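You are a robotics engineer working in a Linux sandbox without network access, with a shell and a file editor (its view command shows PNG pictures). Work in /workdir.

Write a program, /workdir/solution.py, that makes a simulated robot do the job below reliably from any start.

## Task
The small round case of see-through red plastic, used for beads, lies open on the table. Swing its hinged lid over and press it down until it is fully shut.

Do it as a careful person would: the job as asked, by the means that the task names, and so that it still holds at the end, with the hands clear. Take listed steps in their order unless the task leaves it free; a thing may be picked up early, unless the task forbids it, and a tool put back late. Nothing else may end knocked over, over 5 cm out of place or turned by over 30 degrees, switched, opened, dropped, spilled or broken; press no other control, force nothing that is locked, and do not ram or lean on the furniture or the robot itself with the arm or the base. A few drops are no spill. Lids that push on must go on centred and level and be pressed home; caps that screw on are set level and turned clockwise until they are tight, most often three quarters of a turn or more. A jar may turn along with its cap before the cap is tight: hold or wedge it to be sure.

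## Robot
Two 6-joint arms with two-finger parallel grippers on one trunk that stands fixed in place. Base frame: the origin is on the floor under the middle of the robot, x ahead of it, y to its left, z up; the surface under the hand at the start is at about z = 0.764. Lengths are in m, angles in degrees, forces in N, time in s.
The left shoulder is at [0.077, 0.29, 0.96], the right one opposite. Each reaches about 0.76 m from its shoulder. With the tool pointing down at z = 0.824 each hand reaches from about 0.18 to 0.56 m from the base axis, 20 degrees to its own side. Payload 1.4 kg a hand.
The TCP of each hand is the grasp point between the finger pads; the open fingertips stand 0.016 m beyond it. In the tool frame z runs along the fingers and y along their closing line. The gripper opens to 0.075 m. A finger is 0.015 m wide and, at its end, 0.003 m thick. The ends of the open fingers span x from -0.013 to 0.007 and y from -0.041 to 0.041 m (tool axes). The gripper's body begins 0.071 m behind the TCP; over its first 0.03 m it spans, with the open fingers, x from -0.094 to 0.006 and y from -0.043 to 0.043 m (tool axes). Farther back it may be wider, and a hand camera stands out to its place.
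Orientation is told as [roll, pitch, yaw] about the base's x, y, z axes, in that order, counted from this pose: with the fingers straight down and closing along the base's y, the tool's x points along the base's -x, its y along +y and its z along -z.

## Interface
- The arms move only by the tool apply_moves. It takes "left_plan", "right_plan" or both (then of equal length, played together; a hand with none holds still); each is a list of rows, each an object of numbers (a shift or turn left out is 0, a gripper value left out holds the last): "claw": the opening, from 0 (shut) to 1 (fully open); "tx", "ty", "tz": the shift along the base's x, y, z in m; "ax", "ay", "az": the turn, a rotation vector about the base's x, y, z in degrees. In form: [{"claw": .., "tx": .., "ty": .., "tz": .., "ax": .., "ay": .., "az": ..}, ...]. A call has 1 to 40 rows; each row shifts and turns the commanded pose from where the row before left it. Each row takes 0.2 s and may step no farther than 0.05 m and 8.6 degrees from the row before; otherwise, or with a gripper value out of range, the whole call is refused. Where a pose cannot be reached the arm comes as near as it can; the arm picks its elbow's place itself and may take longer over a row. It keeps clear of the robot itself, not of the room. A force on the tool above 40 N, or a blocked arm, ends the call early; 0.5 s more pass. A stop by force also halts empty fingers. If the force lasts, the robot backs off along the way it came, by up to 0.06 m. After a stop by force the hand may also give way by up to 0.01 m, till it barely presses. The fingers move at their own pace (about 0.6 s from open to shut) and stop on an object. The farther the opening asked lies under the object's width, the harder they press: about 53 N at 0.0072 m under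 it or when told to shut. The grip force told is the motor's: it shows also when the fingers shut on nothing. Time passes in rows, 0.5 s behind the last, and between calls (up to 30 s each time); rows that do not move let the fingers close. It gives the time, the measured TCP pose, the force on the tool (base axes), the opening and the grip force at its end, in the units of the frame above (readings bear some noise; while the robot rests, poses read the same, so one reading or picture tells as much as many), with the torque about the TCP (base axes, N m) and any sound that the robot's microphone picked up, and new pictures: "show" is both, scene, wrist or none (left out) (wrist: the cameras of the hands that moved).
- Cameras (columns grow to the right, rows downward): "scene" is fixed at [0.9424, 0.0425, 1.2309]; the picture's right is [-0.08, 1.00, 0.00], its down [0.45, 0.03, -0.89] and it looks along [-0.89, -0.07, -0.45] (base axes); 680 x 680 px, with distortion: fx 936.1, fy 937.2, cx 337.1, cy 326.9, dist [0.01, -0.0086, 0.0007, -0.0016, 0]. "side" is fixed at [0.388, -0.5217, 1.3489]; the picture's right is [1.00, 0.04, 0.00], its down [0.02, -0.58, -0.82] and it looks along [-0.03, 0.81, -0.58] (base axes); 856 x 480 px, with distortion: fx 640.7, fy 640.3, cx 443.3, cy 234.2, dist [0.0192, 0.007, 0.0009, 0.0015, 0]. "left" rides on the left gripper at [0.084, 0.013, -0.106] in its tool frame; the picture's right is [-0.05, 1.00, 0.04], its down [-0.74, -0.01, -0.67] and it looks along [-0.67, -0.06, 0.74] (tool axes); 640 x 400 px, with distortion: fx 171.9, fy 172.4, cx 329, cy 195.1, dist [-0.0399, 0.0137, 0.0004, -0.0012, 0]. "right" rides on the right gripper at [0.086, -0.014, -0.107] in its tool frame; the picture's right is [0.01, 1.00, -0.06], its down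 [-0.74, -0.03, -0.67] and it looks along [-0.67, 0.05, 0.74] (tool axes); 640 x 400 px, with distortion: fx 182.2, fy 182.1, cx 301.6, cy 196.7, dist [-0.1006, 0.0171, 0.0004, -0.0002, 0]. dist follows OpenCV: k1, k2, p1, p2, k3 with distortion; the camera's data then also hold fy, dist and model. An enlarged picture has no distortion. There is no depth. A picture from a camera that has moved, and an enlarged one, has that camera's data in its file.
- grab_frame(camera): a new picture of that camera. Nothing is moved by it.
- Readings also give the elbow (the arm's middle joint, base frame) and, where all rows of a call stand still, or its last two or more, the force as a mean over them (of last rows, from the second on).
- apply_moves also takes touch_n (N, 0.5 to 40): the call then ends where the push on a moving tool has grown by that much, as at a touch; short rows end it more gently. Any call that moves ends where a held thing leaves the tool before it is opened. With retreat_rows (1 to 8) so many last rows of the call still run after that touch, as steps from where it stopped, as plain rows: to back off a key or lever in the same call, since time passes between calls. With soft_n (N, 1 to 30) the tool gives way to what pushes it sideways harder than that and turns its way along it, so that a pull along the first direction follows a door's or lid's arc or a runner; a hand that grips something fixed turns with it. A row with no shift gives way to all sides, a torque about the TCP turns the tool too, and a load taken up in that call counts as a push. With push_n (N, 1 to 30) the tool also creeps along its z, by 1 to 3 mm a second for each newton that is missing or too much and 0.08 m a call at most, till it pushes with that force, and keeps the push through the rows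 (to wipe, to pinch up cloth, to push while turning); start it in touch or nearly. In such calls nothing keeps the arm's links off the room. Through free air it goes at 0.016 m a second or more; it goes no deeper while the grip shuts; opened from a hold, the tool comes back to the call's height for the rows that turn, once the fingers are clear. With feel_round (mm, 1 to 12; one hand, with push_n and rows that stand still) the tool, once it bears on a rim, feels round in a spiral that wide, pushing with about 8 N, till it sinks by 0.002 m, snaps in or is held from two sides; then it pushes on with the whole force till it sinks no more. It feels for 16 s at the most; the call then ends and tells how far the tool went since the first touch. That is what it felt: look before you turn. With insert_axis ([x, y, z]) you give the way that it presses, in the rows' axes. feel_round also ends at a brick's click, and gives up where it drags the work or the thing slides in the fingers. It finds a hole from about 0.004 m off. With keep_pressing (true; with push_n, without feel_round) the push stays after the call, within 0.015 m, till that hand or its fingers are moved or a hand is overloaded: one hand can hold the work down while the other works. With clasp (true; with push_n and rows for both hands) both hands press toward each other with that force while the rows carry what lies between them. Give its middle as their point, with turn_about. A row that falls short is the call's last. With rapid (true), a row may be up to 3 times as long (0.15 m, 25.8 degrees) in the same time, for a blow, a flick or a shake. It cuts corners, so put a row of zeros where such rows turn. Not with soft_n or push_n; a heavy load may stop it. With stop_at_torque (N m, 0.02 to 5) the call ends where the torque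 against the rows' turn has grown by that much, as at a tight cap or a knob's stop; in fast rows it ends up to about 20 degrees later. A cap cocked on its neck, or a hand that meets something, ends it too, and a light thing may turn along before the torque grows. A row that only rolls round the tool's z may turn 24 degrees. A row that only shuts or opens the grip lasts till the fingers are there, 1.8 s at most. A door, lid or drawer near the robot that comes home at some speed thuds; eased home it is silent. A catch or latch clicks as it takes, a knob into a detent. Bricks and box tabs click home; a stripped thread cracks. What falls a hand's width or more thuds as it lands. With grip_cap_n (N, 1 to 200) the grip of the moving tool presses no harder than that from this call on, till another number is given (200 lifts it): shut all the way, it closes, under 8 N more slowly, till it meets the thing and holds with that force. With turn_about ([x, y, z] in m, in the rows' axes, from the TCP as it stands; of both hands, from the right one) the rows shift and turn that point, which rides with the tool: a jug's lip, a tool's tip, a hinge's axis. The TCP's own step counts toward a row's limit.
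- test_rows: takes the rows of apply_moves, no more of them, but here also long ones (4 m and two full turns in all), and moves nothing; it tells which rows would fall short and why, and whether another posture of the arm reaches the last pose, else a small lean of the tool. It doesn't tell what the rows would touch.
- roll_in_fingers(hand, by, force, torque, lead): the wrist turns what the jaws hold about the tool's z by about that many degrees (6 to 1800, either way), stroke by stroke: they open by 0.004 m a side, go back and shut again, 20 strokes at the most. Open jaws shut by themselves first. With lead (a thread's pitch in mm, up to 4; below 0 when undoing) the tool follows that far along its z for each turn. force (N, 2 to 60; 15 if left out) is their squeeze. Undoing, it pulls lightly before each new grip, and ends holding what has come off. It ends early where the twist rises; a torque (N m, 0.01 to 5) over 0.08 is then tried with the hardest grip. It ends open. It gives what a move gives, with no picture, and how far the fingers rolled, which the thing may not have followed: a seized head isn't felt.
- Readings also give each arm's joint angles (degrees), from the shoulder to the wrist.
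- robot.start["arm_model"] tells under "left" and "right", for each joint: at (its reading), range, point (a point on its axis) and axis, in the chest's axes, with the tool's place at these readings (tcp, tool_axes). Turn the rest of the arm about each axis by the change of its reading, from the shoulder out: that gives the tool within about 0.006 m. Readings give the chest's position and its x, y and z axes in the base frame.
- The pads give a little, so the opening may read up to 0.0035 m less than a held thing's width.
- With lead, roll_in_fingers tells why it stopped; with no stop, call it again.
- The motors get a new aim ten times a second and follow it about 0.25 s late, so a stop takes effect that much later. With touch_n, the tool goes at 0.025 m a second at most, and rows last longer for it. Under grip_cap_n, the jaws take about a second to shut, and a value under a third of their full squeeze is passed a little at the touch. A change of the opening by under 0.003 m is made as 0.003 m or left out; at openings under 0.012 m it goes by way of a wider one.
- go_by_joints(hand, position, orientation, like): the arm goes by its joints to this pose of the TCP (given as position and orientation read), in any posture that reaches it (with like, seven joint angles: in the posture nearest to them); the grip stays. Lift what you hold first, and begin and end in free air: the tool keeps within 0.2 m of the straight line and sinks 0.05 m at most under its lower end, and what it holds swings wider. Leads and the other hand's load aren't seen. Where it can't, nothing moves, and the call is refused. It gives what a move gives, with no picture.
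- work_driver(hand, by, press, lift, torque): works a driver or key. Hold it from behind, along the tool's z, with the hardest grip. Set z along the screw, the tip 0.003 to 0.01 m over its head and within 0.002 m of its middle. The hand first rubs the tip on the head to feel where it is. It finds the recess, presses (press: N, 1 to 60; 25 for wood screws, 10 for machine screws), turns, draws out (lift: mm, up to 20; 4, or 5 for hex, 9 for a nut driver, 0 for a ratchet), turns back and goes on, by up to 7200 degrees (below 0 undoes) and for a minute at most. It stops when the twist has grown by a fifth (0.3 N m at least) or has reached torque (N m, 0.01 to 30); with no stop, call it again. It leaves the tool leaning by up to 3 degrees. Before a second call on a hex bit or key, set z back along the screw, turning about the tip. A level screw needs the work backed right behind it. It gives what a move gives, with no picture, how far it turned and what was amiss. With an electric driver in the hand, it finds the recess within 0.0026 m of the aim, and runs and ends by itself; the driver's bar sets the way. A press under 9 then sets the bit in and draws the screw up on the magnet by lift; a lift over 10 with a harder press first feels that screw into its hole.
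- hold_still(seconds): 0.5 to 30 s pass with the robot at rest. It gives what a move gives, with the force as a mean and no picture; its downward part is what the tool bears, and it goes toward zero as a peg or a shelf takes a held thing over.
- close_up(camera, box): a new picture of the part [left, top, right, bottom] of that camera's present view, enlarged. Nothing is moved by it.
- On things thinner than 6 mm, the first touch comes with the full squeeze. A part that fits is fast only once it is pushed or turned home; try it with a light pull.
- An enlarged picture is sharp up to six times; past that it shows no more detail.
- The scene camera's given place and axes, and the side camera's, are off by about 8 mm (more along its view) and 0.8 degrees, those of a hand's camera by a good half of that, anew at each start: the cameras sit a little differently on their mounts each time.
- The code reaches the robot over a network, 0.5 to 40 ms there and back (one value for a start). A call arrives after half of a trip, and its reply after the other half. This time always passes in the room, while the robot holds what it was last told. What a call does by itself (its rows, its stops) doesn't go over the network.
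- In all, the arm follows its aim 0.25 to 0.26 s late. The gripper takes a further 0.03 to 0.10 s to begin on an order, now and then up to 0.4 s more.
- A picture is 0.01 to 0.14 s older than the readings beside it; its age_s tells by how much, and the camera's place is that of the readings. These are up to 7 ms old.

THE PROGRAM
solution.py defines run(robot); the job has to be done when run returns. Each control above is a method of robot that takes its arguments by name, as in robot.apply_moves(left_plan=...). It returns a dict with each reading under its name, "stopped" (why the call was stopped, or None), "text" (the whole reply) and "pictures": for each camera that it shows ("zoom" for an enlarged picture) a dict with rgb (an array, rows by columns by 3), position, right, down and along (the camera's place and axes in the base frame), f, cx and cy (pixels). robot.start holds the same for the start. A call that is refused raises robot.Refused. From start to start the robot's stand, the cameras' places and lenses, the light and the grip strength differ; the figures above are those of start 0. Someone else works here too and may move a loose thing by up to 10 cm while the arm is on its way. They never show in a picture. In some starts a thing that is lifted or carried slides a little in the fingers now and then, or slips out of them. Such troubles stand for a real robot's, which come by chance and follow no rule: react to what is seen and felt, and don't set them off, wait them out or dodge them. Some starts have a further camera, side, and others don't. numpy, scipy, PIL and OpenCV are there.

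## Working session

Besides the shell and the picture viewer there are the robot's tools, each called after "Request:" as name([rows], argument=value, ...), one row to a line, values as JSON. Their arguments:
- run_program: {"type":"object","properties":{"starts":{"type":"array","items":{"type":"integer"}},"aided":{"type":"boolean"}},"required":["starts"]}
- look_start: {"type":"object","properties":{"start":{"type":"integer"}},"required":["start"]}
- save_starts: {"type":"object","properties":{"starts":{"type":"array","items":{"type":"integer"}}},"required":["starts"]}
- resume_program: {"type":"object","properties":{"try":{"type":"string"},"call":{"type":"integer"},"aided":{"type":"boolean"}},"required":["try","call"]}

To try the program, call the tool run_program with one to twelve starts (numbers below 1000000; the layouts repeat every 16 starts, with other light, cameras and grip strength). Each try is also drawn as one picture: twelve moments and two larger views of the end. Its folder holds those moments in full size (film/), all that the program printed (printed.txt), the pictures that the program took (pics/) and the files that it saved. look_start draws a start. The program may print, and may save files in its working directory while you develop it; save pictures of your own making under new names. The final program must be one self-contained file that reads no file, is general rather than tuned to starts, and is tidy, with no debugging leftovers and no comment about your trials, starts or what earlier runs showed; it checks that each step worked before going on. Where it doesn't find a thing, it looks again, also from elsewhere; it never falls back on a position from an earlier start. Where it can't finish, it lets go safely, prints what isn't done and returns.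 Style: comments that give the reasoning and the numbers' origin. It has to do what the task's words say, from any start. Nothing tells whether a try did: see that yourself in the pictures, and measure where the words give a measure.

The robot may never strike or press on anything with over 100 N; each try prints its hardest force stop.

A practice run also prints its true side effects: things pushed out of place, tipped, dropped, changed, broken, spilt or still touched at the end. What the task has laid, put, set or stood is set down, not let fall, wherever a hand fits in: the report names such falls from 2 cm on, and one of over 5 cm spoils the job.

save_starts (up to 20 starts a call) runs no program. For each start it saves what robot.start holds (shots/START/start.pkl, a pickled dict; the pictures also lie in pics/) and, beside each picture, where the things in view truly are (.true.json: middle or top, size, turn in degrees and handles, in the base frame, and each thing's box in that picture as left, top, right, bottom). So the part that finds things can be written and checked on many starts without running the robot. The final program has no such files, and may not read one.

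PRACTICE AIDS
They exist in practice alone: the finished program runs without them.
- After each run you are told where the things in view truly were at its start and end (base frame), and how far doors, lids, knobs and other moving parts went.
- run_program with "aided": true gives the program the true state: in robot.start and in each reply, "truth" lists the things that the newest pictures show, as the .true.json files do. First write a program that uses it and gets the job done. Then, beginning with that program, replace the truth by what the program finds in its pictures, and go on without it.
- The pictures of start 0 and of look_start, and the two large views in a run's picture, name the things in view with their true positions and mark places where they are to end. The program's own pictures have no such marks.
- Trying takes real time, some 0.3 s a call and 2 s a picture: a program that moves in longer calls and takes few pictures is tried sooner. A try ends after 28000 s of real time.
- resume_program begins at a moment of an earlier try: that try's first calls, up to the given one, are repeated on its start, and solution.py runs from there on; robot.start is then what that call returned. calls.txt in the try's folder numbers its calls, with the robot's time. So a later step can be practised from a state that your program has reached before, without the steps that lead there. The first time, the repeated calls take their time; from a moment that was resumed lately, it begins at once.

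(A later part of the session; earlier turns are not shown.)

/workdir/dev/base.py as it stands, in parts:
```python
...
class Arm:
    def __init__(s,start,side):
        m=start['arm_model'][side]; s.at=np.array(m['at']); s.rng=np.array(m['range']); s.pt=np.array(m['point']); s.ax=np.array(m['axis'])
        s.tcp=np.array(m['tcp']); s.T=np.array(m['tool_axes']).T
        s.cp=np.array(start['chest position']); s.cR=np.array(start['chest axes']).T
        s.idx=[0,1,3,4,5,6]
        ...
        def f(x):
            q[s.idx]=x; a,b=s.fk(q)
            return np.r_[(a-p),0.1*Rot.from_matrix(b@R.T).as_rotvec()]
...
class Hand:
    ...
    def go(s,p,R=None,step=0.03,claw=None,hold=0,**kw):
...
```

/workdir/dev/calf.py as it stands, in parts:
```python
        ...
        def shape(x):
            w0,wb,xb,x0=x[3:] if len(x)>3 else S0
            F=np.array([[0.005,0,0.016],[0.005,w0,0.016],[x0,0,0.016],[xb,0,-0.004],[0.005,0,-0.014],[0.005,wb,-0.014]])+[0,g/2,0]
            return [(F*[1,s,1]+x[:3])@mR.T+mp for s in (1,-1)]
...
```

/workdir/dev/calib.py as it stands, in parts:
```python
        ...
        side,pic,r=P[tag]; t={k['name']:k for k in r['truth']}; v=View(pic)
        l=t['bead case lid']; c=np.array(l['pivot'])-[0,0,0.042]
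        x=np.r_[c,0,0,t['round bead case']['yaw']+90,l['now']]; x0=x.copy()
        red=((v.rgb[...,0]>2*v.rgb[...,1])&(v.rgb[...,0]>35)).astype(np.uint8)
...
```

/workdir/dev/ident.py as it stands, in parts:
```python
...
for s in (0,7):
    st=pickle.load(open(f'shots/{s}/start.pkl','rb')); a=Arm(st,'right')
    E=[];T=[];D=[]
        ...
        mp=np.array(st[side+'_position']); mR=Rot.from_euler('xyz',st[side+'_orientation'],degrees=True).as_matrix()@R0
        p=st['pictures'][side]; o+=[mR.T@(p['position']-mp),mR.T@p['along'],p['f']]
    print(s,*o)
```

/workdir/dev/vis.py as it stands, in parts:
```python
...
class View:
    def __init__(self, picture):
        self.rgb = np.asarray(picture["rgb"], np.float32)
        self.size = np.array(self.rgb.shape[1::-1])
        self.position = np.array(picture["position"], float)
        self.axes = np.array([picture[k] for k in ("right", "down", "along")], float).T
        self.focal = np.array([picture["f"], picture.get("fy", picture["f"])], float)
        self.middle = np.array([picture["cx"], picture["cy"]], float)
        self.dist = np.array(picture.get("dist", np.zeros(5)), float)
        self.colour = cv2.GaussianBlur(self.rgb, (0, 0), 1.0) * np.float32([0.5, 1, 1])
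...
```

```bash
cd /workdir; cat > solution.py <<'EOF'
"""Shut the round red bead case.

The case is a disc that stands loose on a flat of its rim. Its lid is a segment of the
disc, hinged at the top; it swings freely until it meets a stiff catch. A single finger
on the sloping lid would shove the light case away, so one open hand does the job:

1. Find the case by its outline, and then measure it against the fingertips with the
   hand's own camera, since the motors' readings are off by more than the rim allows.
2. Put one finger behind the lid and swing it over.
3. Come down astride the disc, one finger on the lid and one on the body, bear down and
   squeeze. The sideways forces cancel and the lid is pressed home.
4. Ease off, open, rise, and see in a picture that the lid is shut.

A case pose is [x, y, z, roll, pitch, yaw, lid]: the disc's middle (m), its turn and the
lid's opening (degrees). In the case's own axes x runs along the hinge, z up, and the
mouth faces -y.
"""
import cv2
import numpy as np
from scipy.spatial.transform import Rotation

# The case, as measured on its outline in enlarged pictures (m, degrees).
RADIUS = 0.0416
FOOT = 0.0363              # from the middle down to the flat that it stands on
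MOUTH = 96.0               # arc of the rim that the lid covers
BODY_HALF = 0.0108         # half widths along the hinge
LID_HALF = 0.0130
LID_WIDEST = 130.0         # the hinge's end stop
LID_OVER = 75.0            # from here on the lid reaches well under a descending finger
LID_SHUT = 2.0             # half of the 4 degrees at which it rests on its catch

# The robot, from its description.
TABLE_Z = 0.764            # within 1 cm; it only tells the search where to begin
FULL_GAP = 0.075
TOOL_DOWN = np.diag([-1.0, 1.0, -1.0])      # the tool's axes at orientation [0, 0, 0]
TIPS = np.array([0.005, 0.0, 0.016])        # midway between the tips' lowest corners
# N m per radian, shoulder to wrist, from the arm's sag under load (the third is fixed).
STIFFNESS = np.array([80.0, 80.0, 80.0, 80.0, 10.0, 10.0, 10.0])
OUTWARD = {"left": 1.0, "right": -1.0}
UP = np.array([0.0, 0.0, 1.0])

# Heights of the fingertips over the hinge; the upright lid's top is at 0.062.
TRAVEL = 0.105             # clears the lid even with a room camera's and the arm's errors
CLEAR = 0.080              # clears it once the hand's camera has measured the case
SWING = 0.033              # halfway up the lid
HOVER = 0.045              # just over a lid that has been swung over
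# Straddling with less than the full gap leaves some to open by: tips that are pushed
# onto the rim at their end stops wedge there, and would lift the case.
STRADDLE_GAP = 0.072


class Setback(Exception):
    """A step didn't work out; the hand backs off and the job is taken up afresh."""


def turn(axes, angles):
    return Rotation.from_euler(axes, angles, degrees=True).as_matrix()


def grid(*axes):
    return np.stack(np.meshgrid(*axes, indexing="ij"), -1).reshape(-1, len(axes))


def span(half, step):
    return np.arange(-half, half + step / 2, step)


# ---------------------------------------------------------------- outlines in pictures

class View:
    """A picture with its camera."""

    def __init__(self, picture):
        self.rgb = np.asarray(picture["rgb"], np.float32)
        self.size = np.array(self.rgb.shape[1::-1])
        self.position = np.array(picture["position"], float)
        self.axes = np.array([picture[k] for k in ("right", "down", "along")], float).T
        self.focal = np.array([picture["f"], picture.get("fy", picture["f"])], float)
        self.middle = np.array([picture["cx"], picture["cy"]], float)
        self.dist = picture.get("dist", (0.0, 0.0))
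        # Red counts half: what shines through the plastic shows mostly in that channel.
        self.colour = cv2.GaussianBlur(self.rgb, (0, 0), 1.0) * np.float32([0.5, 1, 1])

    def project(self, points):
        local = (np.asarray(points) - self.position) @ self.axes
        flat = local[..., :2] / np.maximum(local[..., 2:], 0.01)
        # The lens polynomial holds only within the picture; far outside it folds back.
        r2 = np.minimum((flat ** 2).sum(-1, keepdims=True),
                        ((0.6 * self.size / self.focal) ** 2).sum())
        return self.middle + self.focal * flat * (1 + self.dist[0] * r2 + self.dist[1] * r2 ** 2)

    def shows(self, pixels):
        return np.all((pixels >= 2) & (pixels < self.size - 3), axis=-1)

    def scale(self, point):
        """Pixels per metre at this point."""
        return self.focal[0] / max((point - self.position) @ self.axes[:, 2], 0.05)

    def edge_field(self, blur):
        """Edge directions as (cos, sin) of the doubled angle, spread over blur pixels.

        Every slope well over the grain (3 levels a pixel) counts alike, so that dark red
        on dark wood weighs as much as red on white.
        """
        dx, dy = (cv2.Sobel(self.colour, -1, *order) / 8 for order in ((1, 0), (0, 1)))
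        xx, yy, xy = (dx * dx).sum(2), (dy * dy).sum(2), (dx * dy).sum(2)
        field = np.dstack([xx - yy, 2 * xy]) / (xx + yy + 3 ** 2)[..., None]
        return cv2.GaussianBlur(field, (0, 0), blur)


def sample(image, pixels):
    return cv2.remap(image, pixels.astype(np.float32), None, cv2.INTER_LINEAR)


class Matcher:
    """Lays the outline of a shape on the edges in a view.

    shape(parameters) gives convex solids, each as an array of corners. Whatever falls
    within the outline of the solids in hiding is left out.
    """

    def __init__(self, view, shape, hiding=()):
        self.view, self.shape = view, shape
        self.hiding = [cv2.convexHull(view.project(s).astype(np.float32)) for s in hiding]

    def outline(self, parameters, spacing):
        """Evenly spaced outline points: their weights on the corners, places and normals."""
        solids = self.shape(parameters)
        corners = np.vstack(solids)
        pixels = self.view.project(corners).astype(np.float32)
        step = spacing * self.view.scale(corners.mean(0))
        firsts = np.cumsum([0] + [len(s) for s in solids])
        hulls = [a + cv2.convexHull(pixels[a:b], returnPoints=False).ravel()
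                 for a, b in zip(firsts, firsts[1:])]
        unit = np.eye(len(corners))
        weights, normals = [], []
        for hull in hulls:
            covers = [pixels[other] for other in hulls if other is not hull] + self.hiding
            after = np.roll(hull, -1)
            sides = pixels[after] - pixels[hull]
            lengths = np.linalg.norm(sides, axis=1)
            ends = np.cumsum(lengths)
            marks = np.arange(step / 2, ends[-1], step)
            on = np.searchsorted(ends, marks)
            back = ((ends[on] - marks) / lengths[on])[:, None]
            mix = back * unit[hull[on]] + (1 - back) * unit[after[on]]
            free = np.array([all(cv2.pointPolygonTest(c, at, False) < 0 for c in covers)
                             for at in (mix @ pixels).tolist()], bool)
            weights.append(mix[free])
            normals.append((sides[on, ::-1] * [1, -1] / lengths[on, None])[free])
        weights = np.vstack(weights)
        return weights, weights @ corners, np.vstack(normals)

    def scan(self, field, parameters, shifts, spacing):
        """The best score among these shifts of the shape, and the parameters so shifted."""
        _, points, normals = self.outline(parameters, spacing)
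        if not len(points):
            return 0.0, parameters
        found = sample(field, self.view.project(points + shifts[:, None]))
        wanted = np.c_[normals[:, 0] ** 2 - normals[:, 1] ** 2, 2 * normals.prod(1)]
        scores = (found * wanted).sum(2).mean(1)
        return scores.max(), np.r_[parameters[:3] + shifts[scores.argmax()], parameters[3:]]

    def nearest_edges(self, pixels, normals, reach):
        """How far along each normal a strong, near edge lies (pixels), and its contrast."""
        steps = span(np.ceil(reach) + 1, 0.5)
        lines = pixels[:, None] + steps[:, None] * normals[:, None]
        along = normals[:, None, ::-1] * [1, -1]
        profile = np.mean([sample(self.view.colour, lines + k * along) for k in (-2, 0, 2)], 0)
        rise = np.linalg.norm(profile[:, 4:] - profile[:, :-4], axis=2)
        peaks = rise[:, 1:-1] * (rise[:, 1:-1] >= np.maximum(rise[:, :-2], rise[:, 2:]))
        steps = steps[3:-3]
        best = (peaks * np.exp(-(steps / reach) ** 2)).argmax(1)
        return steps[best], peaks[np.arange(len(best)), best]

    def fit(self, start, spread, reaches):
        """Robust least squares from start, which is believed to within spread.

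        Each round looks for edges within its reach (mm). Gives the parameters and the
        share of the outline that has an edge within half a millimetre or one pixel.
        """
        parameters, spread = np.array(start, float), np.array(spread, float)
        for reach in reaches:
            weights, points, normals = self.outline(parameters, 0.002)
            pixels = self.view.project(points)
            seen = self.view.shows(pixels)
            if seen.sum() < 20:
                return parameters, 0.0
            weights, pixels, normals = weights[seen], pixels[seen], normals[seen]
            mm = self.view.scale(points.mean(0)) / 1000
            reach = max(reach * mm, 2.5)
            offsets, contrast = self.nearest_edges(pixels, normals, reach)
            nudged = [weights @ np.vstack(self.shape(parameters + nudge))
                      for nudge in np.diag(spread) / 1000]
            slopes = 1000 * ((self.view.project(nudged) - pixels) * normals).sum(2).T
            misses = offsets
            for _ in range(5):
                trust = contrast / (contrast + 15) / ((reach / 4) ** 2 + misses ** 2) / 2
                step = np.linalg.solve(slopes.T * trust @ slopes + np.eye(len(spread)),
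                                       slopes.T @ (trust * offsets) + (start - parameters) / spread)
                misses = offsets - slopes @ step
            parameters += step * spread
        return parameters, np.sum((abs(misses) < max(mm / 2, 1)) & (contrast > 4)) / len(seen)


# ---------------------------------------------------------------- the case and the fingers

def disc_part(angles, half):
    """Corners of a part of the disc, from angles that run from the top toward the mouth."""
    angles = np.radians(angles)
    return np.array([[x, -RADIUS * np.sin(a), RADIUS * np.cos(a)]
                     for x in (-half, half) for a in angles])


FLAT = np.degrees(np.arccos(FOOT / RADIUS))
BODY = disc_part(np.r_[np.linspace(MOUTH, 180 - FLAT, 8), np.linspace(180 + FLAT, 360, 20)],
                 BODY_HALF)
LID = disc_part(np.linspace(0, MOUTH, 13), LID_HALF)
HINGE = RADIUS * UP
# The last 3 cm of a finger in tool axes, y counted from its inner face, as its outline
# shows in the hand's camera; STUMP covers the line where this piece is cut off.
FINGER = np.array([[0.005, 0, 0.016], [0.005, 0.0028, 0.016], [-0.006, 0, 0.016],
                   [-0.0236, 0, -0.004], [0.005, 0, -0.014], [0.005, 0.0082, -0.014]])
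STUMP = (FINGER[3:, None] + grid([0], [-0.003, 0.003], [-0.003, 0.003])).reshape(-1, 3)


def case_solids(pose):
    lid = (LID - HINGE) @ turn("x", -pose[6]).T + HINGE
    axes = turn("xyz", pose[3:6])
    return [part @ axes.T + pose[:3] for part in (BODY, lid)]


def is_red(view, pose):
    mask = np.zeros(view.rgb.shape[:2], np.uint8)
    for solid in case_solids(pose):
        cv2.fillConvexPoly(mask, cv2.convexHull(view.project(solid).astype(np.int32)), 1)
    red, green, blue, _ = cv2.mean(view.rgb, mask)
    return red > 1.4 * max(green, blue)


def find_case(view, guesses, shifts, hiding=()):
    """The pose of the case near one of the guesses, or None if the view doesn't show it."""
    guesses = [g for g in guesses if view.shows(view.project(g[:3] + HINGE + shifts)).any()]
    if not guesses:
        return None
    matcher = Matcher(view, case_solids, hiding)
    scale = np.median([view.scale(g[:3]) for g in guesses])
    # Edges are spread over about half of each search's step: 6 mm, then 3 mm.
    coarse, fine = view.edge_field(0.0025 * scale), view.edge_field(0.0015 * scale)
    near, still = grid(*[span(0.012, 0.003)] * 3), np.zeros((1, 3))
    hits = sorted((matcher.scan(coarse, g, shifts, 0.006) for g in guesses), key=lambda h: -h[0])
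    best, best_share = None, 0.6        # clutter fits under half of the outline
    for _, pose in hits[:12]:
        _, pose = matcher.scan(fine, pose, near, 0.004)
        _, pose = max((matcher.scan(fine, np.r_[pose[:6], lid], still, 0.004)
                       for lid in np.linspace(0, LID_WIDEST, 27)), key=lambda h: h[0])
        # The case stands upright; it may seem to lean by the camera's few degrees of error.
        pose, share = matcher.fit(pose, [0.03, 0.03, 0.03, 4, 4, 20, 20],
                                  (10, 8, 6, 6, 4, 3, 2, 2, 1.5, 1.5))
        if share > best_share and is_red(view, pose):
            best, best_share = pose, share
    return best


# ---------------------------------------------------------------- one arm

class Hand:
    """An arm with its gripper and camera. A pose is the fingertips' place and the tool's axes."""

    def __init__(self, robot, side):
        self.robot, self.side = robot, side
        self.read(robot.start)
        self.aim = self.tips, self.axes
        self.camera = View(robot.start["pictures"][side])
        self.camera_place = (self.camera.position - self.tips) @ self.axes
        self.camera_axes = self.axes.T @ self.camera.axes
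        self.camera_error = None

    def read(self, reply):
        self.axes = turn("xyz", reply[f"{self.side}_orientation"]) @ TOOL_DOWN
        self.tips = reply[f"{self.side}_position"] + self.axes @ TIPS
        self.gap = reply[f"{self.side}_finger_gap"]
        self.joints = np.array(reply[f"{self.side}_joint angles"], float)

    def rows(self, poses, step, degrees):
        """Rows that lead from the present aim through these poses."""
        rows = []
        for (tips0, axes0), (tips1, axes1) in zip([self.aim] + poses, poses):
            shift = tips1 - tips0 - (axes1 - axes0) @ TIPS
            twist = Rotation.from_matrix(axes1 @ axes0.T).as_rotvec(degrees=True)
            count = 1 + int(max(np.linalg.norm(shift) / step, np.linalg.norm(twist) / degrees))
            values = (np.r_[shift, twist] / count).tolist()
            rows += [dict(zip(("tx", "ty", "tz", "ax", "ay", "az"), values))] * count
        return rows

    def reaches(self, poses):
        reply = self.robot.test_rows(**{f"{self.side}_plan": self.rows(poses, 1, 180)})
        return f"{self.side} hand would fall short" not in reply

    def play(self, rows, **options):
        """Run the rows; gives what the microphone heard."""
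        heard = ""
        for first in range(0, len(rows), 40):
            reply = self.robot.apply_moves(**{f"{self.side}_plan": rows[first:first + 40]},
                                           **options)
            self.read(reply)
            heard += str(reply.get("heard", ""))
            if reply["stopped"]:
                self.aim = self.tips, self.axes
                raise Setback(reply["stopped"])
        return heard

    def move(self, *poses, speed=0.05):
        self.play(self.rows(list(poses), speed * 0.2, 6))
        self.aim = poses[-1]

    def grip(self, gap, force=200):
        return self.play([{"claw": gap / FULL_GAP}] * 3, grip_cap_n=force)

    def forward(self, joints):
        """The pose at these joint angles, by the robot's own model of the arm."""
        model = self.robot.start["arm_model"][self.side]
        axes = np.array(model["tool_axes"]).T
        tips = model["tcp"] + axes @ TIPS
        for k in reversed(range(len(joints))):
            angle = np.radians(joints[k] - model["at"][k])
            about = Rotation.from_rotvec(np.multiply(model["axis"][k], angle)).as_matrix()
            tips, axes = about @ (tips - model["point"][k]) + model["point"][k], about @ axes
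        chest = np.array(self.robot.start["chest axes"]).T
        return chest @ tips + self.robot.start["chest position"], chest @ axes

    def bear_down(self, force, spot):
        """Push straight down with this force (N), with the fingertips kept over the spot.

        The joints are springs, so an aim straight under the tips would drag them sideways.
        Instead each joint is wound up by its own share of the load.
        """
        tips0, axes0 = self.forward(self.joints)
        levers = np.array([(self.forward(self.joints + nudge)[0] - tips0)[2] / np.radians(0.1)
                           for nudge in 0.1 * np.eye(len(self.joints))])
        tips1, axes1 = self.forward(self.joints - np.degrees(force * levers / STIFFNESS))
        self.move((np.r_[spot[:2], self.tips[2]] + tips1 - tips0, axes1 @ axes0.T @ self.axes),
                  speed=0.03)

    def fingers(self, part=FINGER):
        return [((part + [0, self.gap / 2, 0]) * [1, side, 1] - TIPS) @ self.axes.T + self.tips
                for side in (1, -1)]

    def close_up(self, middle, radius):
        """An enlarged view of that ball by the hand's camera."""
        self.camera.position = self.tips + self.axes @ self.camera_place
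        self.camera.axes = self.axes @ self.camera_axes
        half = min(radius * self.camera.scale(middle), self.camera.size.min() / 2)
        centre = np.clip(self.camera.project(middle), half, self.camera.size - half)
        box = np.r_[centre - half, centre + half].astype(int).tolist()
        view = View(self.robot.close_up(camera=self.side, box=box)["pictures"]["zoom"])
        if self.camera_error is not None:
            view.position -= self.axes @ self.camera_error
        return view

    def calibrate(self):
        """Find how far the camera sits from its told place, from where it sees the tips."""
        view = self.close_up(self.tips, 0.055)
        matcher = Matcher(view, lambda shift: [finger + shift for finger in self.fingers()],
                          self.fingers(STUMP))
        field = view.edge_field(0.0008 * view.scale(self.tips))
        # Four times the 4.5 mm by which such a camera is usually off.
        _, shift = matcher.scan(field, np.zeros(3), grid(*[span(0.018, 0.0015)] * 3), 0.002)
        matcher = Matcher(view, matcher.shape, [stump + shift for stump in self.fingers(STUMP)])
        shift, share = matcher.fit(shift, [0.01] * 3, (2, 1.5, 1, 1))
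        if share < 0.75:
            raise Setback("the fingertips don't show clearly in the hand's camera")
        self.camera_error = shift @ self.axes


# ---------------------------------------------------------------- the job

class Job:
    def __init__(self, robot):
        self.robot = robot
        self.hands = {side: Hand(robot, side) for side in OUTWARD}
        self.hand = None        # the hand at work
        self.stance = None      # its tool's axes in the case's axes
        self.case = None        # the case's pose as last seen, in that hand's readings
        self.hinge = None       # where that hand's readings put the hinge's middle

    def pose(self, along, across, height):
        """The hand's pose with its tips that far from the hinge, in the case's axes."""
        return (self.hinge + turn("z", self.case[5]) @ [along, across, height],
                turn("xyz", self.case[3:6]) @ self.stance)

    def tips_from_hinge(self):
        return (self.hand.tips - self.hinge) @ turn("z", self.case[5])

    def views(self):
        """Ever more views of the table: the room's cameras, then the hands' from high up."""
        for name in ("scene", "side"):
            if name in self.robot.start["pictures"]:
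                yield View(self.robot.grab_frame(camera=name)["pictures"][name])
        for ahead, aside, lean in ((0.36, 0.12, 35), (0.28, 0.22, 20)):
            for side, hand in self.hands.items():
                self.clear_way(side)
                spot = np.array([ahead, OUTWARD[side] * aside, TABLE_Z + 0.21])
                hand.move((spot, turn("y", -lean) @ TOOL_DOWN), speed=0.15)
                yield hand.close_up(np.r_[ahead + 0.1, spot[1], TABLE_Z + FOOT], 0.2)

    def locate(self):
        """Search all the table that the arms reach, for a case turned any way."""
        guesses = grid(0.48 + span(0.18, 0.09), span(0.36, 0.09), [TABLE_Z + FOOT],
                       [0], [0], np.arange(-180, 180, 20), [LID_WIDEST - 8])
        shifts = grid(span(0.045, 0.006), span(0.045, 0.006), span(0.015, 0.015))
        if self.case is not None:
            guesses[:, 6] = self.case[6]
        for view in self.views():
            case = find_case(view, guesses, shifts)
            if case is not None:
                # From afar the table's height tells the distance better than the size does.
                ray = case[:3] - view.position
                case[:3] = view.position + ray * (TABLE_Z + FOOT - view.position[2]) / ray[2]
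                self.case, self.hinge = case, case[:3] + HINGE
                return
        raise Setback("no camera shows the case standing on the table")

    def clear_way(self, side):
        """Put the other hand high up in front of its own shoulder."""
        other = next(hand for hand in self.hands.values() if hand.side != side)
        spot = np.array([0.28, OUTWARD[other.side] * 0.28, TABLE_Z + 0.23])
        if np.linalg.norm(other.aim[0] - spot) > 0.02:
            other.move((spot, TOOL_DOWN), speed=0.15)

    def choose_hand(self):
        """The nearer hand, leaning as little as lets it reach all the work with 2 cm to spare.

        It faces along the hinge with its fingers in the disc's plane. From 35 degrees of
        lean on, its camera has a good view of the disc's face.
        """
        for side in sorted(OUTWARD, key=lambda s: -OUTWARD[s] * self.hinge[1]):
            self.clear_way(side)
            shoulder = self.robot.start["arm_model"][side]["point"][0]
            away = np.sign((self.hinge - shoulder) @ turn("z", self.case[5])[:, 0])
            for lean in (35, 42, 50, 58):
                self.stance = turn("yz", [-lean, 90 - 90 * away]) @ TOOL_DOWN
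                corners = ((0, TRAVEL), (0, -0.03), (-0.065, 0.01), (-0.065, CLEAR))
                if self.hands[side].reaches([self.pose(0.02 * away, *c) for c in corners]):
                    self.hand = self.hands[side]
                    return
        raise Setback("neither hand reaches the case")

    def look(self, doubt=0.018):
        """Measure the case anew with the hand's camera, within doubt (m) of where it was."""
        hand = self.hand
        view = hand.close_up(self.hinge - 0.02 * UP, 0.07 + doubt)
        guesses = [np.r_[self.hinge - HINGE, self.case[3:]] + [0, 0, 0, 0, 0, yaw, 0]
                   for yaw in (0, -15, 15)]
        case = find_case(view, guesses, grid(*[span(doubt, 0.006)] * 3), hand.fingers())
        if case is None:
            raise Setback("the case is no longer where it was seen")
        # The case's seeming lean is the error in the hand's read orientation; taken out,
        # the way from the tips to the hinge is the one that the arm truly has to go.
        axes = turn("xyz", case[3:6])
        way = (case[:3] + axes @ HINGE - hand.tips) @ axes
        self.case, self.hinge = case, hand.tips + turn("z", case[5]) @ way

    def approach(self):
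        self.hand.move(self.pose(0, 0, TRAVEL), speed=0.15)
        if self.hand.camera_error is None:
            self.hand.calibrate()
        self.look(doubt=0.048)

    def swing_lid(self):
        """Lower the open hand astride the lid, and draw its rear finger over the hinge."""
        behind = FULL_GAP / 2
        self.hand.move(self.pose(0, 0.03 - behind, CLEAR))
        self.look()
        self.hand.move(self.pose(0, 0.03 - behind, CLEAR), self.pose(0, 0.03 - behind, SWING))
        self.look()
        self.hand.move(self.pose(0, 0.022 - behind, SWING), self.pose(0, -0.01 - behind, SWING),
                       self.pose(0, -0.025 - behind, 0.015), speed=0.03)
        self.hand.move(self.pose(0, -0.015 - behind, CLEAR), self.pose(0, 0, CLEAR), speed=0.08)
        self.look()
        if self.case[6] > LID_OVER:
            raise Setback(f"the lid swung only to {self.case[6]:.0f} degrees")

    def sink_to(self, height):
        """Go on down over the hinge. Friction keeps a sinking arm a steady way behind its aim."""
        tips, axes = self.pose(0, 0, height)
        self.hand.move((tips + self.hand.aim[0] - self.hand.tips, axes), speed=0.03)
        self.look()

    def straddle(self):
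        """Set the tips on lid and body; on its way the one finger lowers the lid to its catch."""
        self.hand.grip(STRADDLE_GAP)
        self.hand.move(self.pose(0, 0, CLEAR), self.pose(0, 0, HOVER))
        self.look()
        self.sink_to(0.0)
        seat = np.sqrt(RADIUS ** 2 - (self.hand.gap / 2) ** 2) - RADIUS
        self.sink_to(seat)
        along, across, height = self.tips_from_hinge()
        if abs(along) > 0.6 * BODY_HALF or abs(across) > 0.008 or height > seat + 0.012:
            raise Setback("the fingertips didn't land on the middle of the rim")

    def press_lid(self, load):
        """Bear down with load (N), so that the tips can't climb the rim, and squeeze."""
        hand, spot = self.hand, self.hand.tips
        for share in (0.4, 0.7, 1.0):
            hand.bear_down(share * load, spot)
        # The lid has 3 mm to go, and 5 mm more give a firm squeeze. Asking for no more
        # than that keeps a slip of the tips short.
        heard = hand.grip(hand.gap - 0.008, force=35)
        if "click" not in heard:
            hand.bear_down(1.5 * load, spot)
            heard = hand.grip(hand.gap - 0.008)
        print("The catch clicked." if "click" in heard else "No click was heard.")
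        # Unwind the arm first: opened under load, the fingers would run down the rim.
        hand.bear_down(load / 2, spot)
        hand.bear_down(0, spot)
        hand.grip(FULL_GAP)
        hand.move((hand.tips + 0.05 * UP, hand.aim[1]), speed=0.04)
        self.look()

    def attempt(self, load):
        self.locate()
        self.choose_hand()
        self.approach()
        if self.case[6] > LID_OVER:
            self.swing_lid()
        self.straddle()
        self.press_lid(load)
        if self.case[6] > LID_SHUT:
            raise Setback(f"the lid is still {self.case[6]:.1f} degrees open")

    def withdraw(self):
        """Take any load off, open, rise clear of the case and draw back from it."""
        hand, self.hand = self.hand, None
        if hand is None:
            return
        try:
            hand.move((hand.tips, hand.axes))
            hand.grip(FULL_GAP)
            high = np.r_[hand.tips[:2], self.hinge[2] + TRAVEL]
            hand.move((high, hand.axes),
                      (high + [-0.08, 0.05 * OUTWARD[hand.side], 0.02], hand.axes), speed=0.1)
        except (Setback, self.robot.Refused) as trouble:
            print(f"The {hand.side} hand couldn't draw back: {trouble}")


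def run(robot):
    job = Job(robot)
    for load in (8, 8, 10, 12, 12):
        try:
            job.attempt(load)
        except (Setback, robot.Refused) as trouble:
            print(f"Setback: {trouble}")
            job.withdraw()
        else:
            job.withdraw()
            print(f"Done: the lid is shut (seen at {job.case[6]:.1f} degrees).")
            return
    print("Not done: the lid of the bead case was not seen to be shut.")
EOF
cp solution.py dev/sol.py
cat > dev/tloc.py <<'EOF'
import sys,pickle,json,time,glob; sys.path.insert(0,'dev')
import sol; from sol import *
np.set_printoptions(precision=1,suppress=True,linewidth=200)
SH=[]
_f=Matcher.fit
def fit(s,*a):
    r=_f(s,*a); SH.append(r); return r
Matcher.fit=fit
guesses = grid(0.48 + span(0.18, 0.09), span(0.36, 0.09), [TABLE_Z + FOOT],[0], [0], np.arange(-180, 180, 20), [LID_WIDEST - 8])
shifts = grid(span(0.045, 0.006), span(0.045, 0.006), span(0.015, 0.015))
for s in map(int,sys.argv[1:]):
    st=pickle.load(open(f'shots/{s}/start.pkl','rb')); o=[]
    t={k['name']:k for f in glob.glob(f'shots/{s}/pics/*.true.json') for k in json.load(open(f))['things']}
    l=t['bead case lid']; c=np.array(l['pivot'])-HINGE
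    for cam in ('scene','side'):
        if cam not in st['pictures']: continue
        v=View(st['pictures'][cam]); t0=time.time(); SH.clear(); p=find_case(v,guesses,shifts)
        d=lambda q: np.linalg.norm(v.project(q[:3])-v.project(c))/v.scale(c)
        good=max([q for x,q in SH if d(x)<0.04]+[0]); bad=max([q for x,q in SH if d(x)>=0.04]+[0])
        o+=['|',f'{good:.2f}/{bad:.2f}']
        if p is None: o+=['NONE']; continue
        ray=p[:3]-v.position; q=v.position+ray*(TABLE_Z+FOOT-v.position[2])/ray[2]
        o+=[((p[:3]-c)*1000).round().astype(int),((q-c)*1000).round().astype(int),(p[5:]-[t['round bead case']['yaw']+90,l['now']]).round().astype(int),f'{time.time()-t0:.0f}s']
    print(s,*o,flush=True)
EOF
export OMP_NUM_THREADS=1 OPENBLAS_NUM_THREADS=1; python3 dev/tloc.py 0 1 2 3 4 5 6 7 > /tmp/a & python3 dev/tloc.py 8 9 10 11 12 13 14 15 > /tmp/b; wait; cat /tmp/a /tmp/b; cut -c1-12,50-170 runs/006_start26/log.txt | head -9
```

```text
0 | 0.83/0.00 [-13   3   4] [-17   2   0] [-1 -1] 2s | 0.85/0.68 [  6 -21  20] [10 -2  0] [-187 -132] 3s
1 | 0.76/0.00 [10 -6 -7] [26  9 10] [0 1] 3s | 0.81/0.51 [  5  17 -14] [-6  1 10] [2 2] 3s
2 | 0.80/0.00 [-19   7  -1] [-4 15 11] [0 0] 3s | 0.95/0.53 [8 4 8] [ 5  1 11] [ 1 -1] 3s
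3 | 0.93/0.00 [-3 -9 -4] [-1 -8 -2] [ 0 -1] 2s | 0.81/0.63 [ 1 -6  1] [-1 -6 -2] [-1  1] 3s
4 | 0.76/0.00 [-6  5 10] [-16   3   4] [-1  0] 2s | 0.90/0.68 [-1  6 -3] [-4 -1  4] [ 2 -1] 3s
5 | 0.64/0.42 [-16   4  -3] [ 8  4 11] [-1 -2] 2s | 0.78/0.65 [ 2 12  0] [-4  2 11] [2 0] 3s
6 | 0.59/0.38 NONE | 0.95/0.74 [ 5 -2 -9] [-1  3  3] [0 0] 3s
7 | 0.78/0.54 [-13  12 -16] [  4 -14   7] [-1 -1] 3s | 0.92/0.00 [-19 -13  -7] [ -6 -11   7] [-1  0] 3s
8 | 0.65/0.00 [-2 -1 10] [-17 -11   1] [-1  0] 2s | 0.95/0.62 [-7  5 -4] [-3  4  1] [ 0 -3] 3s
9 | 0.72/0.00 [ 5 -5 -7] [ 6 -4 -5] [ 0 -1] 2s | 0.87/0.55 [ 1  1 -7] [ 1  0 -5] [-1 -7] 2s
10 | 0.68/0.42 [ -4   3 -13] [17 11  3] [-1 -1] 2s | 0.95/0.69 [  5   7 -20] [  2 -11   3] [1 3] 3s
11 | 0.57/0.00 NONE | 0.94/0.63 [-7  8 -9] [5 5 9] [-1 -3] 3s
12 | 0.67/0.00 [ 5 -5  1] [16 -4  8] [0 0] 2s | 0.85/0.53 [ 2 19 -3] [-1  9  8] [-5 -4] 3s
13 | 0.62/0.00 [-7 -5  4] [-19  -5  -3] [-2 -2] 2s | 0.88/0.64 [-5 -7 -4] [-4 -7 -3] [0 3] 3s
14 | 0.88/0.00 [ -6   5 -13] [ 6  7 -1] [-1 -1] 2s | 0.91/0.62 [  9  18 -16] [ 5  3 -1] [-5 -3] 2s
15 | 0.64/0.00 [ -7   0 -14] [  8 -20  -1] [1 1] 2s | 0.89/0.34 [ 2 -4 12] [-3 -7 -1] [0 9] 2s
park t 2.0 eF [ 4.1 -1.8  2.3] lid 125.0 piv [0.474, -0.048, 0.839] yaw -93.0 tilt 0 gap 0.075 0.1 
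far t 3.7 er2.2 -3.2  0.7] lid 125.0 piv [0.474, -0.048, 0.839] yaw -93.0 tilt 0 gap 0.075 0.1 
over t 4.8 eF [-6.8 -5.6 -2.1] lid 125.0 piv [0.474, -0.048, 0.839] yaw -93.0 tilt 0 gap 0.075 0.1 
behind t 6.8 [-0.6  0.7  1.8] lid 125.0 piv [0.474, -0.048, 0.839] yaw -93.0 tilt 0 gap 0.075 0.1 
sweep t 9.2  F [4.4 2.1 0.5] lid 125.0 piv [0.474, -0.064, 0.842] yaw -93.0 tilt 12 gap 0.075 0.0 
sweep t 10.5] F [2.  2.9 1.3] lid 125.0 piv [0.473, -0.075, 0.841] yaw -93.0 tilt 20 gap 0.075 0.0 
sweep t 11.8 [0.2 0.8 3. ] lid 125.0 piv [0.473, -0.074, 0.842] yaw -93.0 tilt 19 gap 0.075 0.1 
back t 14.5  F [-5.9 -5.8  0.2] lid 110.1 piv [0.474, -0.048, 0.839] yaw -92.0 tilt 0 gap 0.075 0.0 
down t 17.4  F [-0.2 -0.3  3.9] lid 109.7 piv [0.474, -0.058, 0.839] yaw -95.0 tilt 0 gap 0.075 0.1 
```

```bash
cd /workdir; for s in 17 18 19 20 22 24 25 26 27 28 29 31; do echo -n "$s: "; grep -E '^(behind|sweep|back|down)' runs/006_start$s/log.txt | sed -E 's/^.*lid//; s/piv.*tilt/t/; s/gap.*//' | tr '\n' '|'; echo; done
```

```text
17:  130.0 t 0 | 130.0 t 3 | 129.9 t 11 | 129.8 t 11 | 128.7 t 0 | 128.7 t 1 |
18:  121.1 t 0 | 94.1 t 0 | 58.8 t 0 | 54.3 t 0 | 40.8 t 0 | 4.4 t 0 |
19:  118.8 t 0 | 100.1 t 0 | 75.6 t 0 | 52.3 t 0 | 52.3 t 0 | 38.8 t 0 |
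20:  117.6 t 0 | 104.8 t 0 | 72.1 t 0 | 62.5 t 0 | 53.4 t 0 | 4.3 t 0 |
22:  115.0 t 0 | 86.9 t 0 | 44.3 t 0 | 37.7 t 0 | 27.8 t 0 | 8.2 t 0 |
24:  130.0 t 0 | 106.3 t 0 | 71.9 t 0 | 59.0 t 0 | 50.8 t 0 | 8.2 t 0 |
25:  130.0 t 0 | 101.2 t 0 | 69.7 t 0 | 35.8 t 0 | 33.5 t 0 | 13.3 t 0 |
26:  125.0 t 0 | 125.0 t 12 | 125.0 t 20 | 125.0 t 19 | 110.1 t 0 | 109.7 t 0 |
27:  116.7 t 0 | 97.6 t 0 | 59.7 t 0 | 49.3 t 0 | 39.2 t 0 | 4.4 t 0 |
28:  125.0 t 0 | 102.0 t 0 | 63.8 t 0 | 44.9 t 0 | 31.4 t 0 | 4.2 t 0 |
29:  119.2 t 0 | 98.4 t 0 | 63.5 t 0 | 27.1 t 0 | 26.4 t 0 | 11.3 t 0 |
31:  130.0 t 0 | 102.3 t 0 | 67.5 t 0 | 60.2 t 0 | 49.0 t 0 | 4.2 t 0 |
```

```bash
cd /workdir; cat > dev/trace.py <<'EOF'


# ---- development only: a log of every call
np.set_printoptions(precision=1, suppress=True, linewidth=220)
def log(*a):
    with open('log.txt', 'a') as f: print(*a, file=f)
LAST = {}
def _tr(r):
    if 'truth' not in r: return ''
    t = {k['name']: k for k in r['truth']}; c = t.get('round bead case', {}); l = t.get('bead case lid', {})
    LAST.update(lid=l.get('now'), piv=l.get('pivot'), tilt=c.get('tilt'))
    return f"lid {l.get('now')} piv {l.get('pivot')} yaw {c.get('yaw')} tilt {c.get('tilt')}"
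class Spy:
    def __init__(s, robot): s._r = robot
    def __getattr__(s, k): return getattr(s._r, k)
    def apply_moves(s, **kw):
        import inspect
        r = s._r.apply_moves(**kw); side = 'left' if 'left_plan' in kw else 'right'
        names = [f.function for f in inspect.stack(0)[1:6] if f.function not in ('play', 'attempt', 'run', 'move')]
        log('/'.join(names[:2]), side[0], r['t'], np.array(r[side + '_position']) * 1000, 'F', np.array(r.get(side + '_mean force', r[side + '_force'])), 'gap', r[side + '_finger_gap'], r[side + '_finger_force'], _tr(r), r.get('heard', ''), r['stopped'] or '')
        return r
_look, _fit, _run = Job.look, Matcher.fit, run
SH = []
def fit(s, *a):
    r = _fit(s, *a); SH.append(r[1]); return r
Matcher.fit = fit
def look(s, *a, **k):
    SH.clear()
    try: return _look(s, *a, **k)
    finally: log('   look', round(max(SH + [0]), 2), 'hinge', s.hinge * 1000, 'ang', s.case[3:], 'tips', s.tips_from_hinge() * 1000, 'lag', (s.hand.tips - s.hand.aim[0]) * 1000)
Job.look = look
def run(robot): _run(Spy(robot))
EOF
cat dev/sol.py dev/trace.py > solution.py; cat >> solution.py <<'EOF'
def swing_lid(self):
    b = FULL_GAP / 2; h = self.hand
    h.move(self.pose(0, 0.03 - b, CLEAR)); self.look()
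    h.move(self.pose(0, 0.03 - b, CLEAR), self.pose(0, 0.03 - b, 0.012)); self.look()
    for H in (0.018, 0.023, 0.028, 0.033, 0.039, 0.046, 0.054):
        lid = (LID[:13] - HINGE) @ turn("x", -self.case[6]).T
        y = np.interp(max(H, 0.03), lid[:, 2], lid[:, 1])
        l0 = LAST['lid']; p0 = LAST['piv']
        h.move(self.pose(0, 0.022 - b, H), self.pose(0, y - 0.006 - b, H), speed=0.02)
        log('PROBE h', round(self.tips_from_hinge()[2] * 1000), 'dlid', round(LAST['lid'] - l0), 'dy', round(1000 * (LAST['piv'][1] - p0[1])))
        done = LAST['lid'] < l0 - 3
        h.move(self.pose(0, 0.022 - b, H), speed=0.02)
        if done: break
    h.move(self.pose(0, 0.022 - b, 0.056))
    for y, z in ((0.008, 0.054), (0, 0.052), (-0.012, 0.048), (-0.021, 0.04), (-0.022, 0.028), (-0.022, 0.012)):
        h.move(self.pose(0, y - b, z), speed=0.025); log('  at', self.tips_from_hinge() * 1000 + [0, 37.5, 0])
    h.move(self.pose(0, -0.015 - b, CLEAR), self.pose(0, 0, CLEAR), speed=0.08)
    self.look()
Job.swing_lid = swing_lid
EOF
```

```text
(no output)
```

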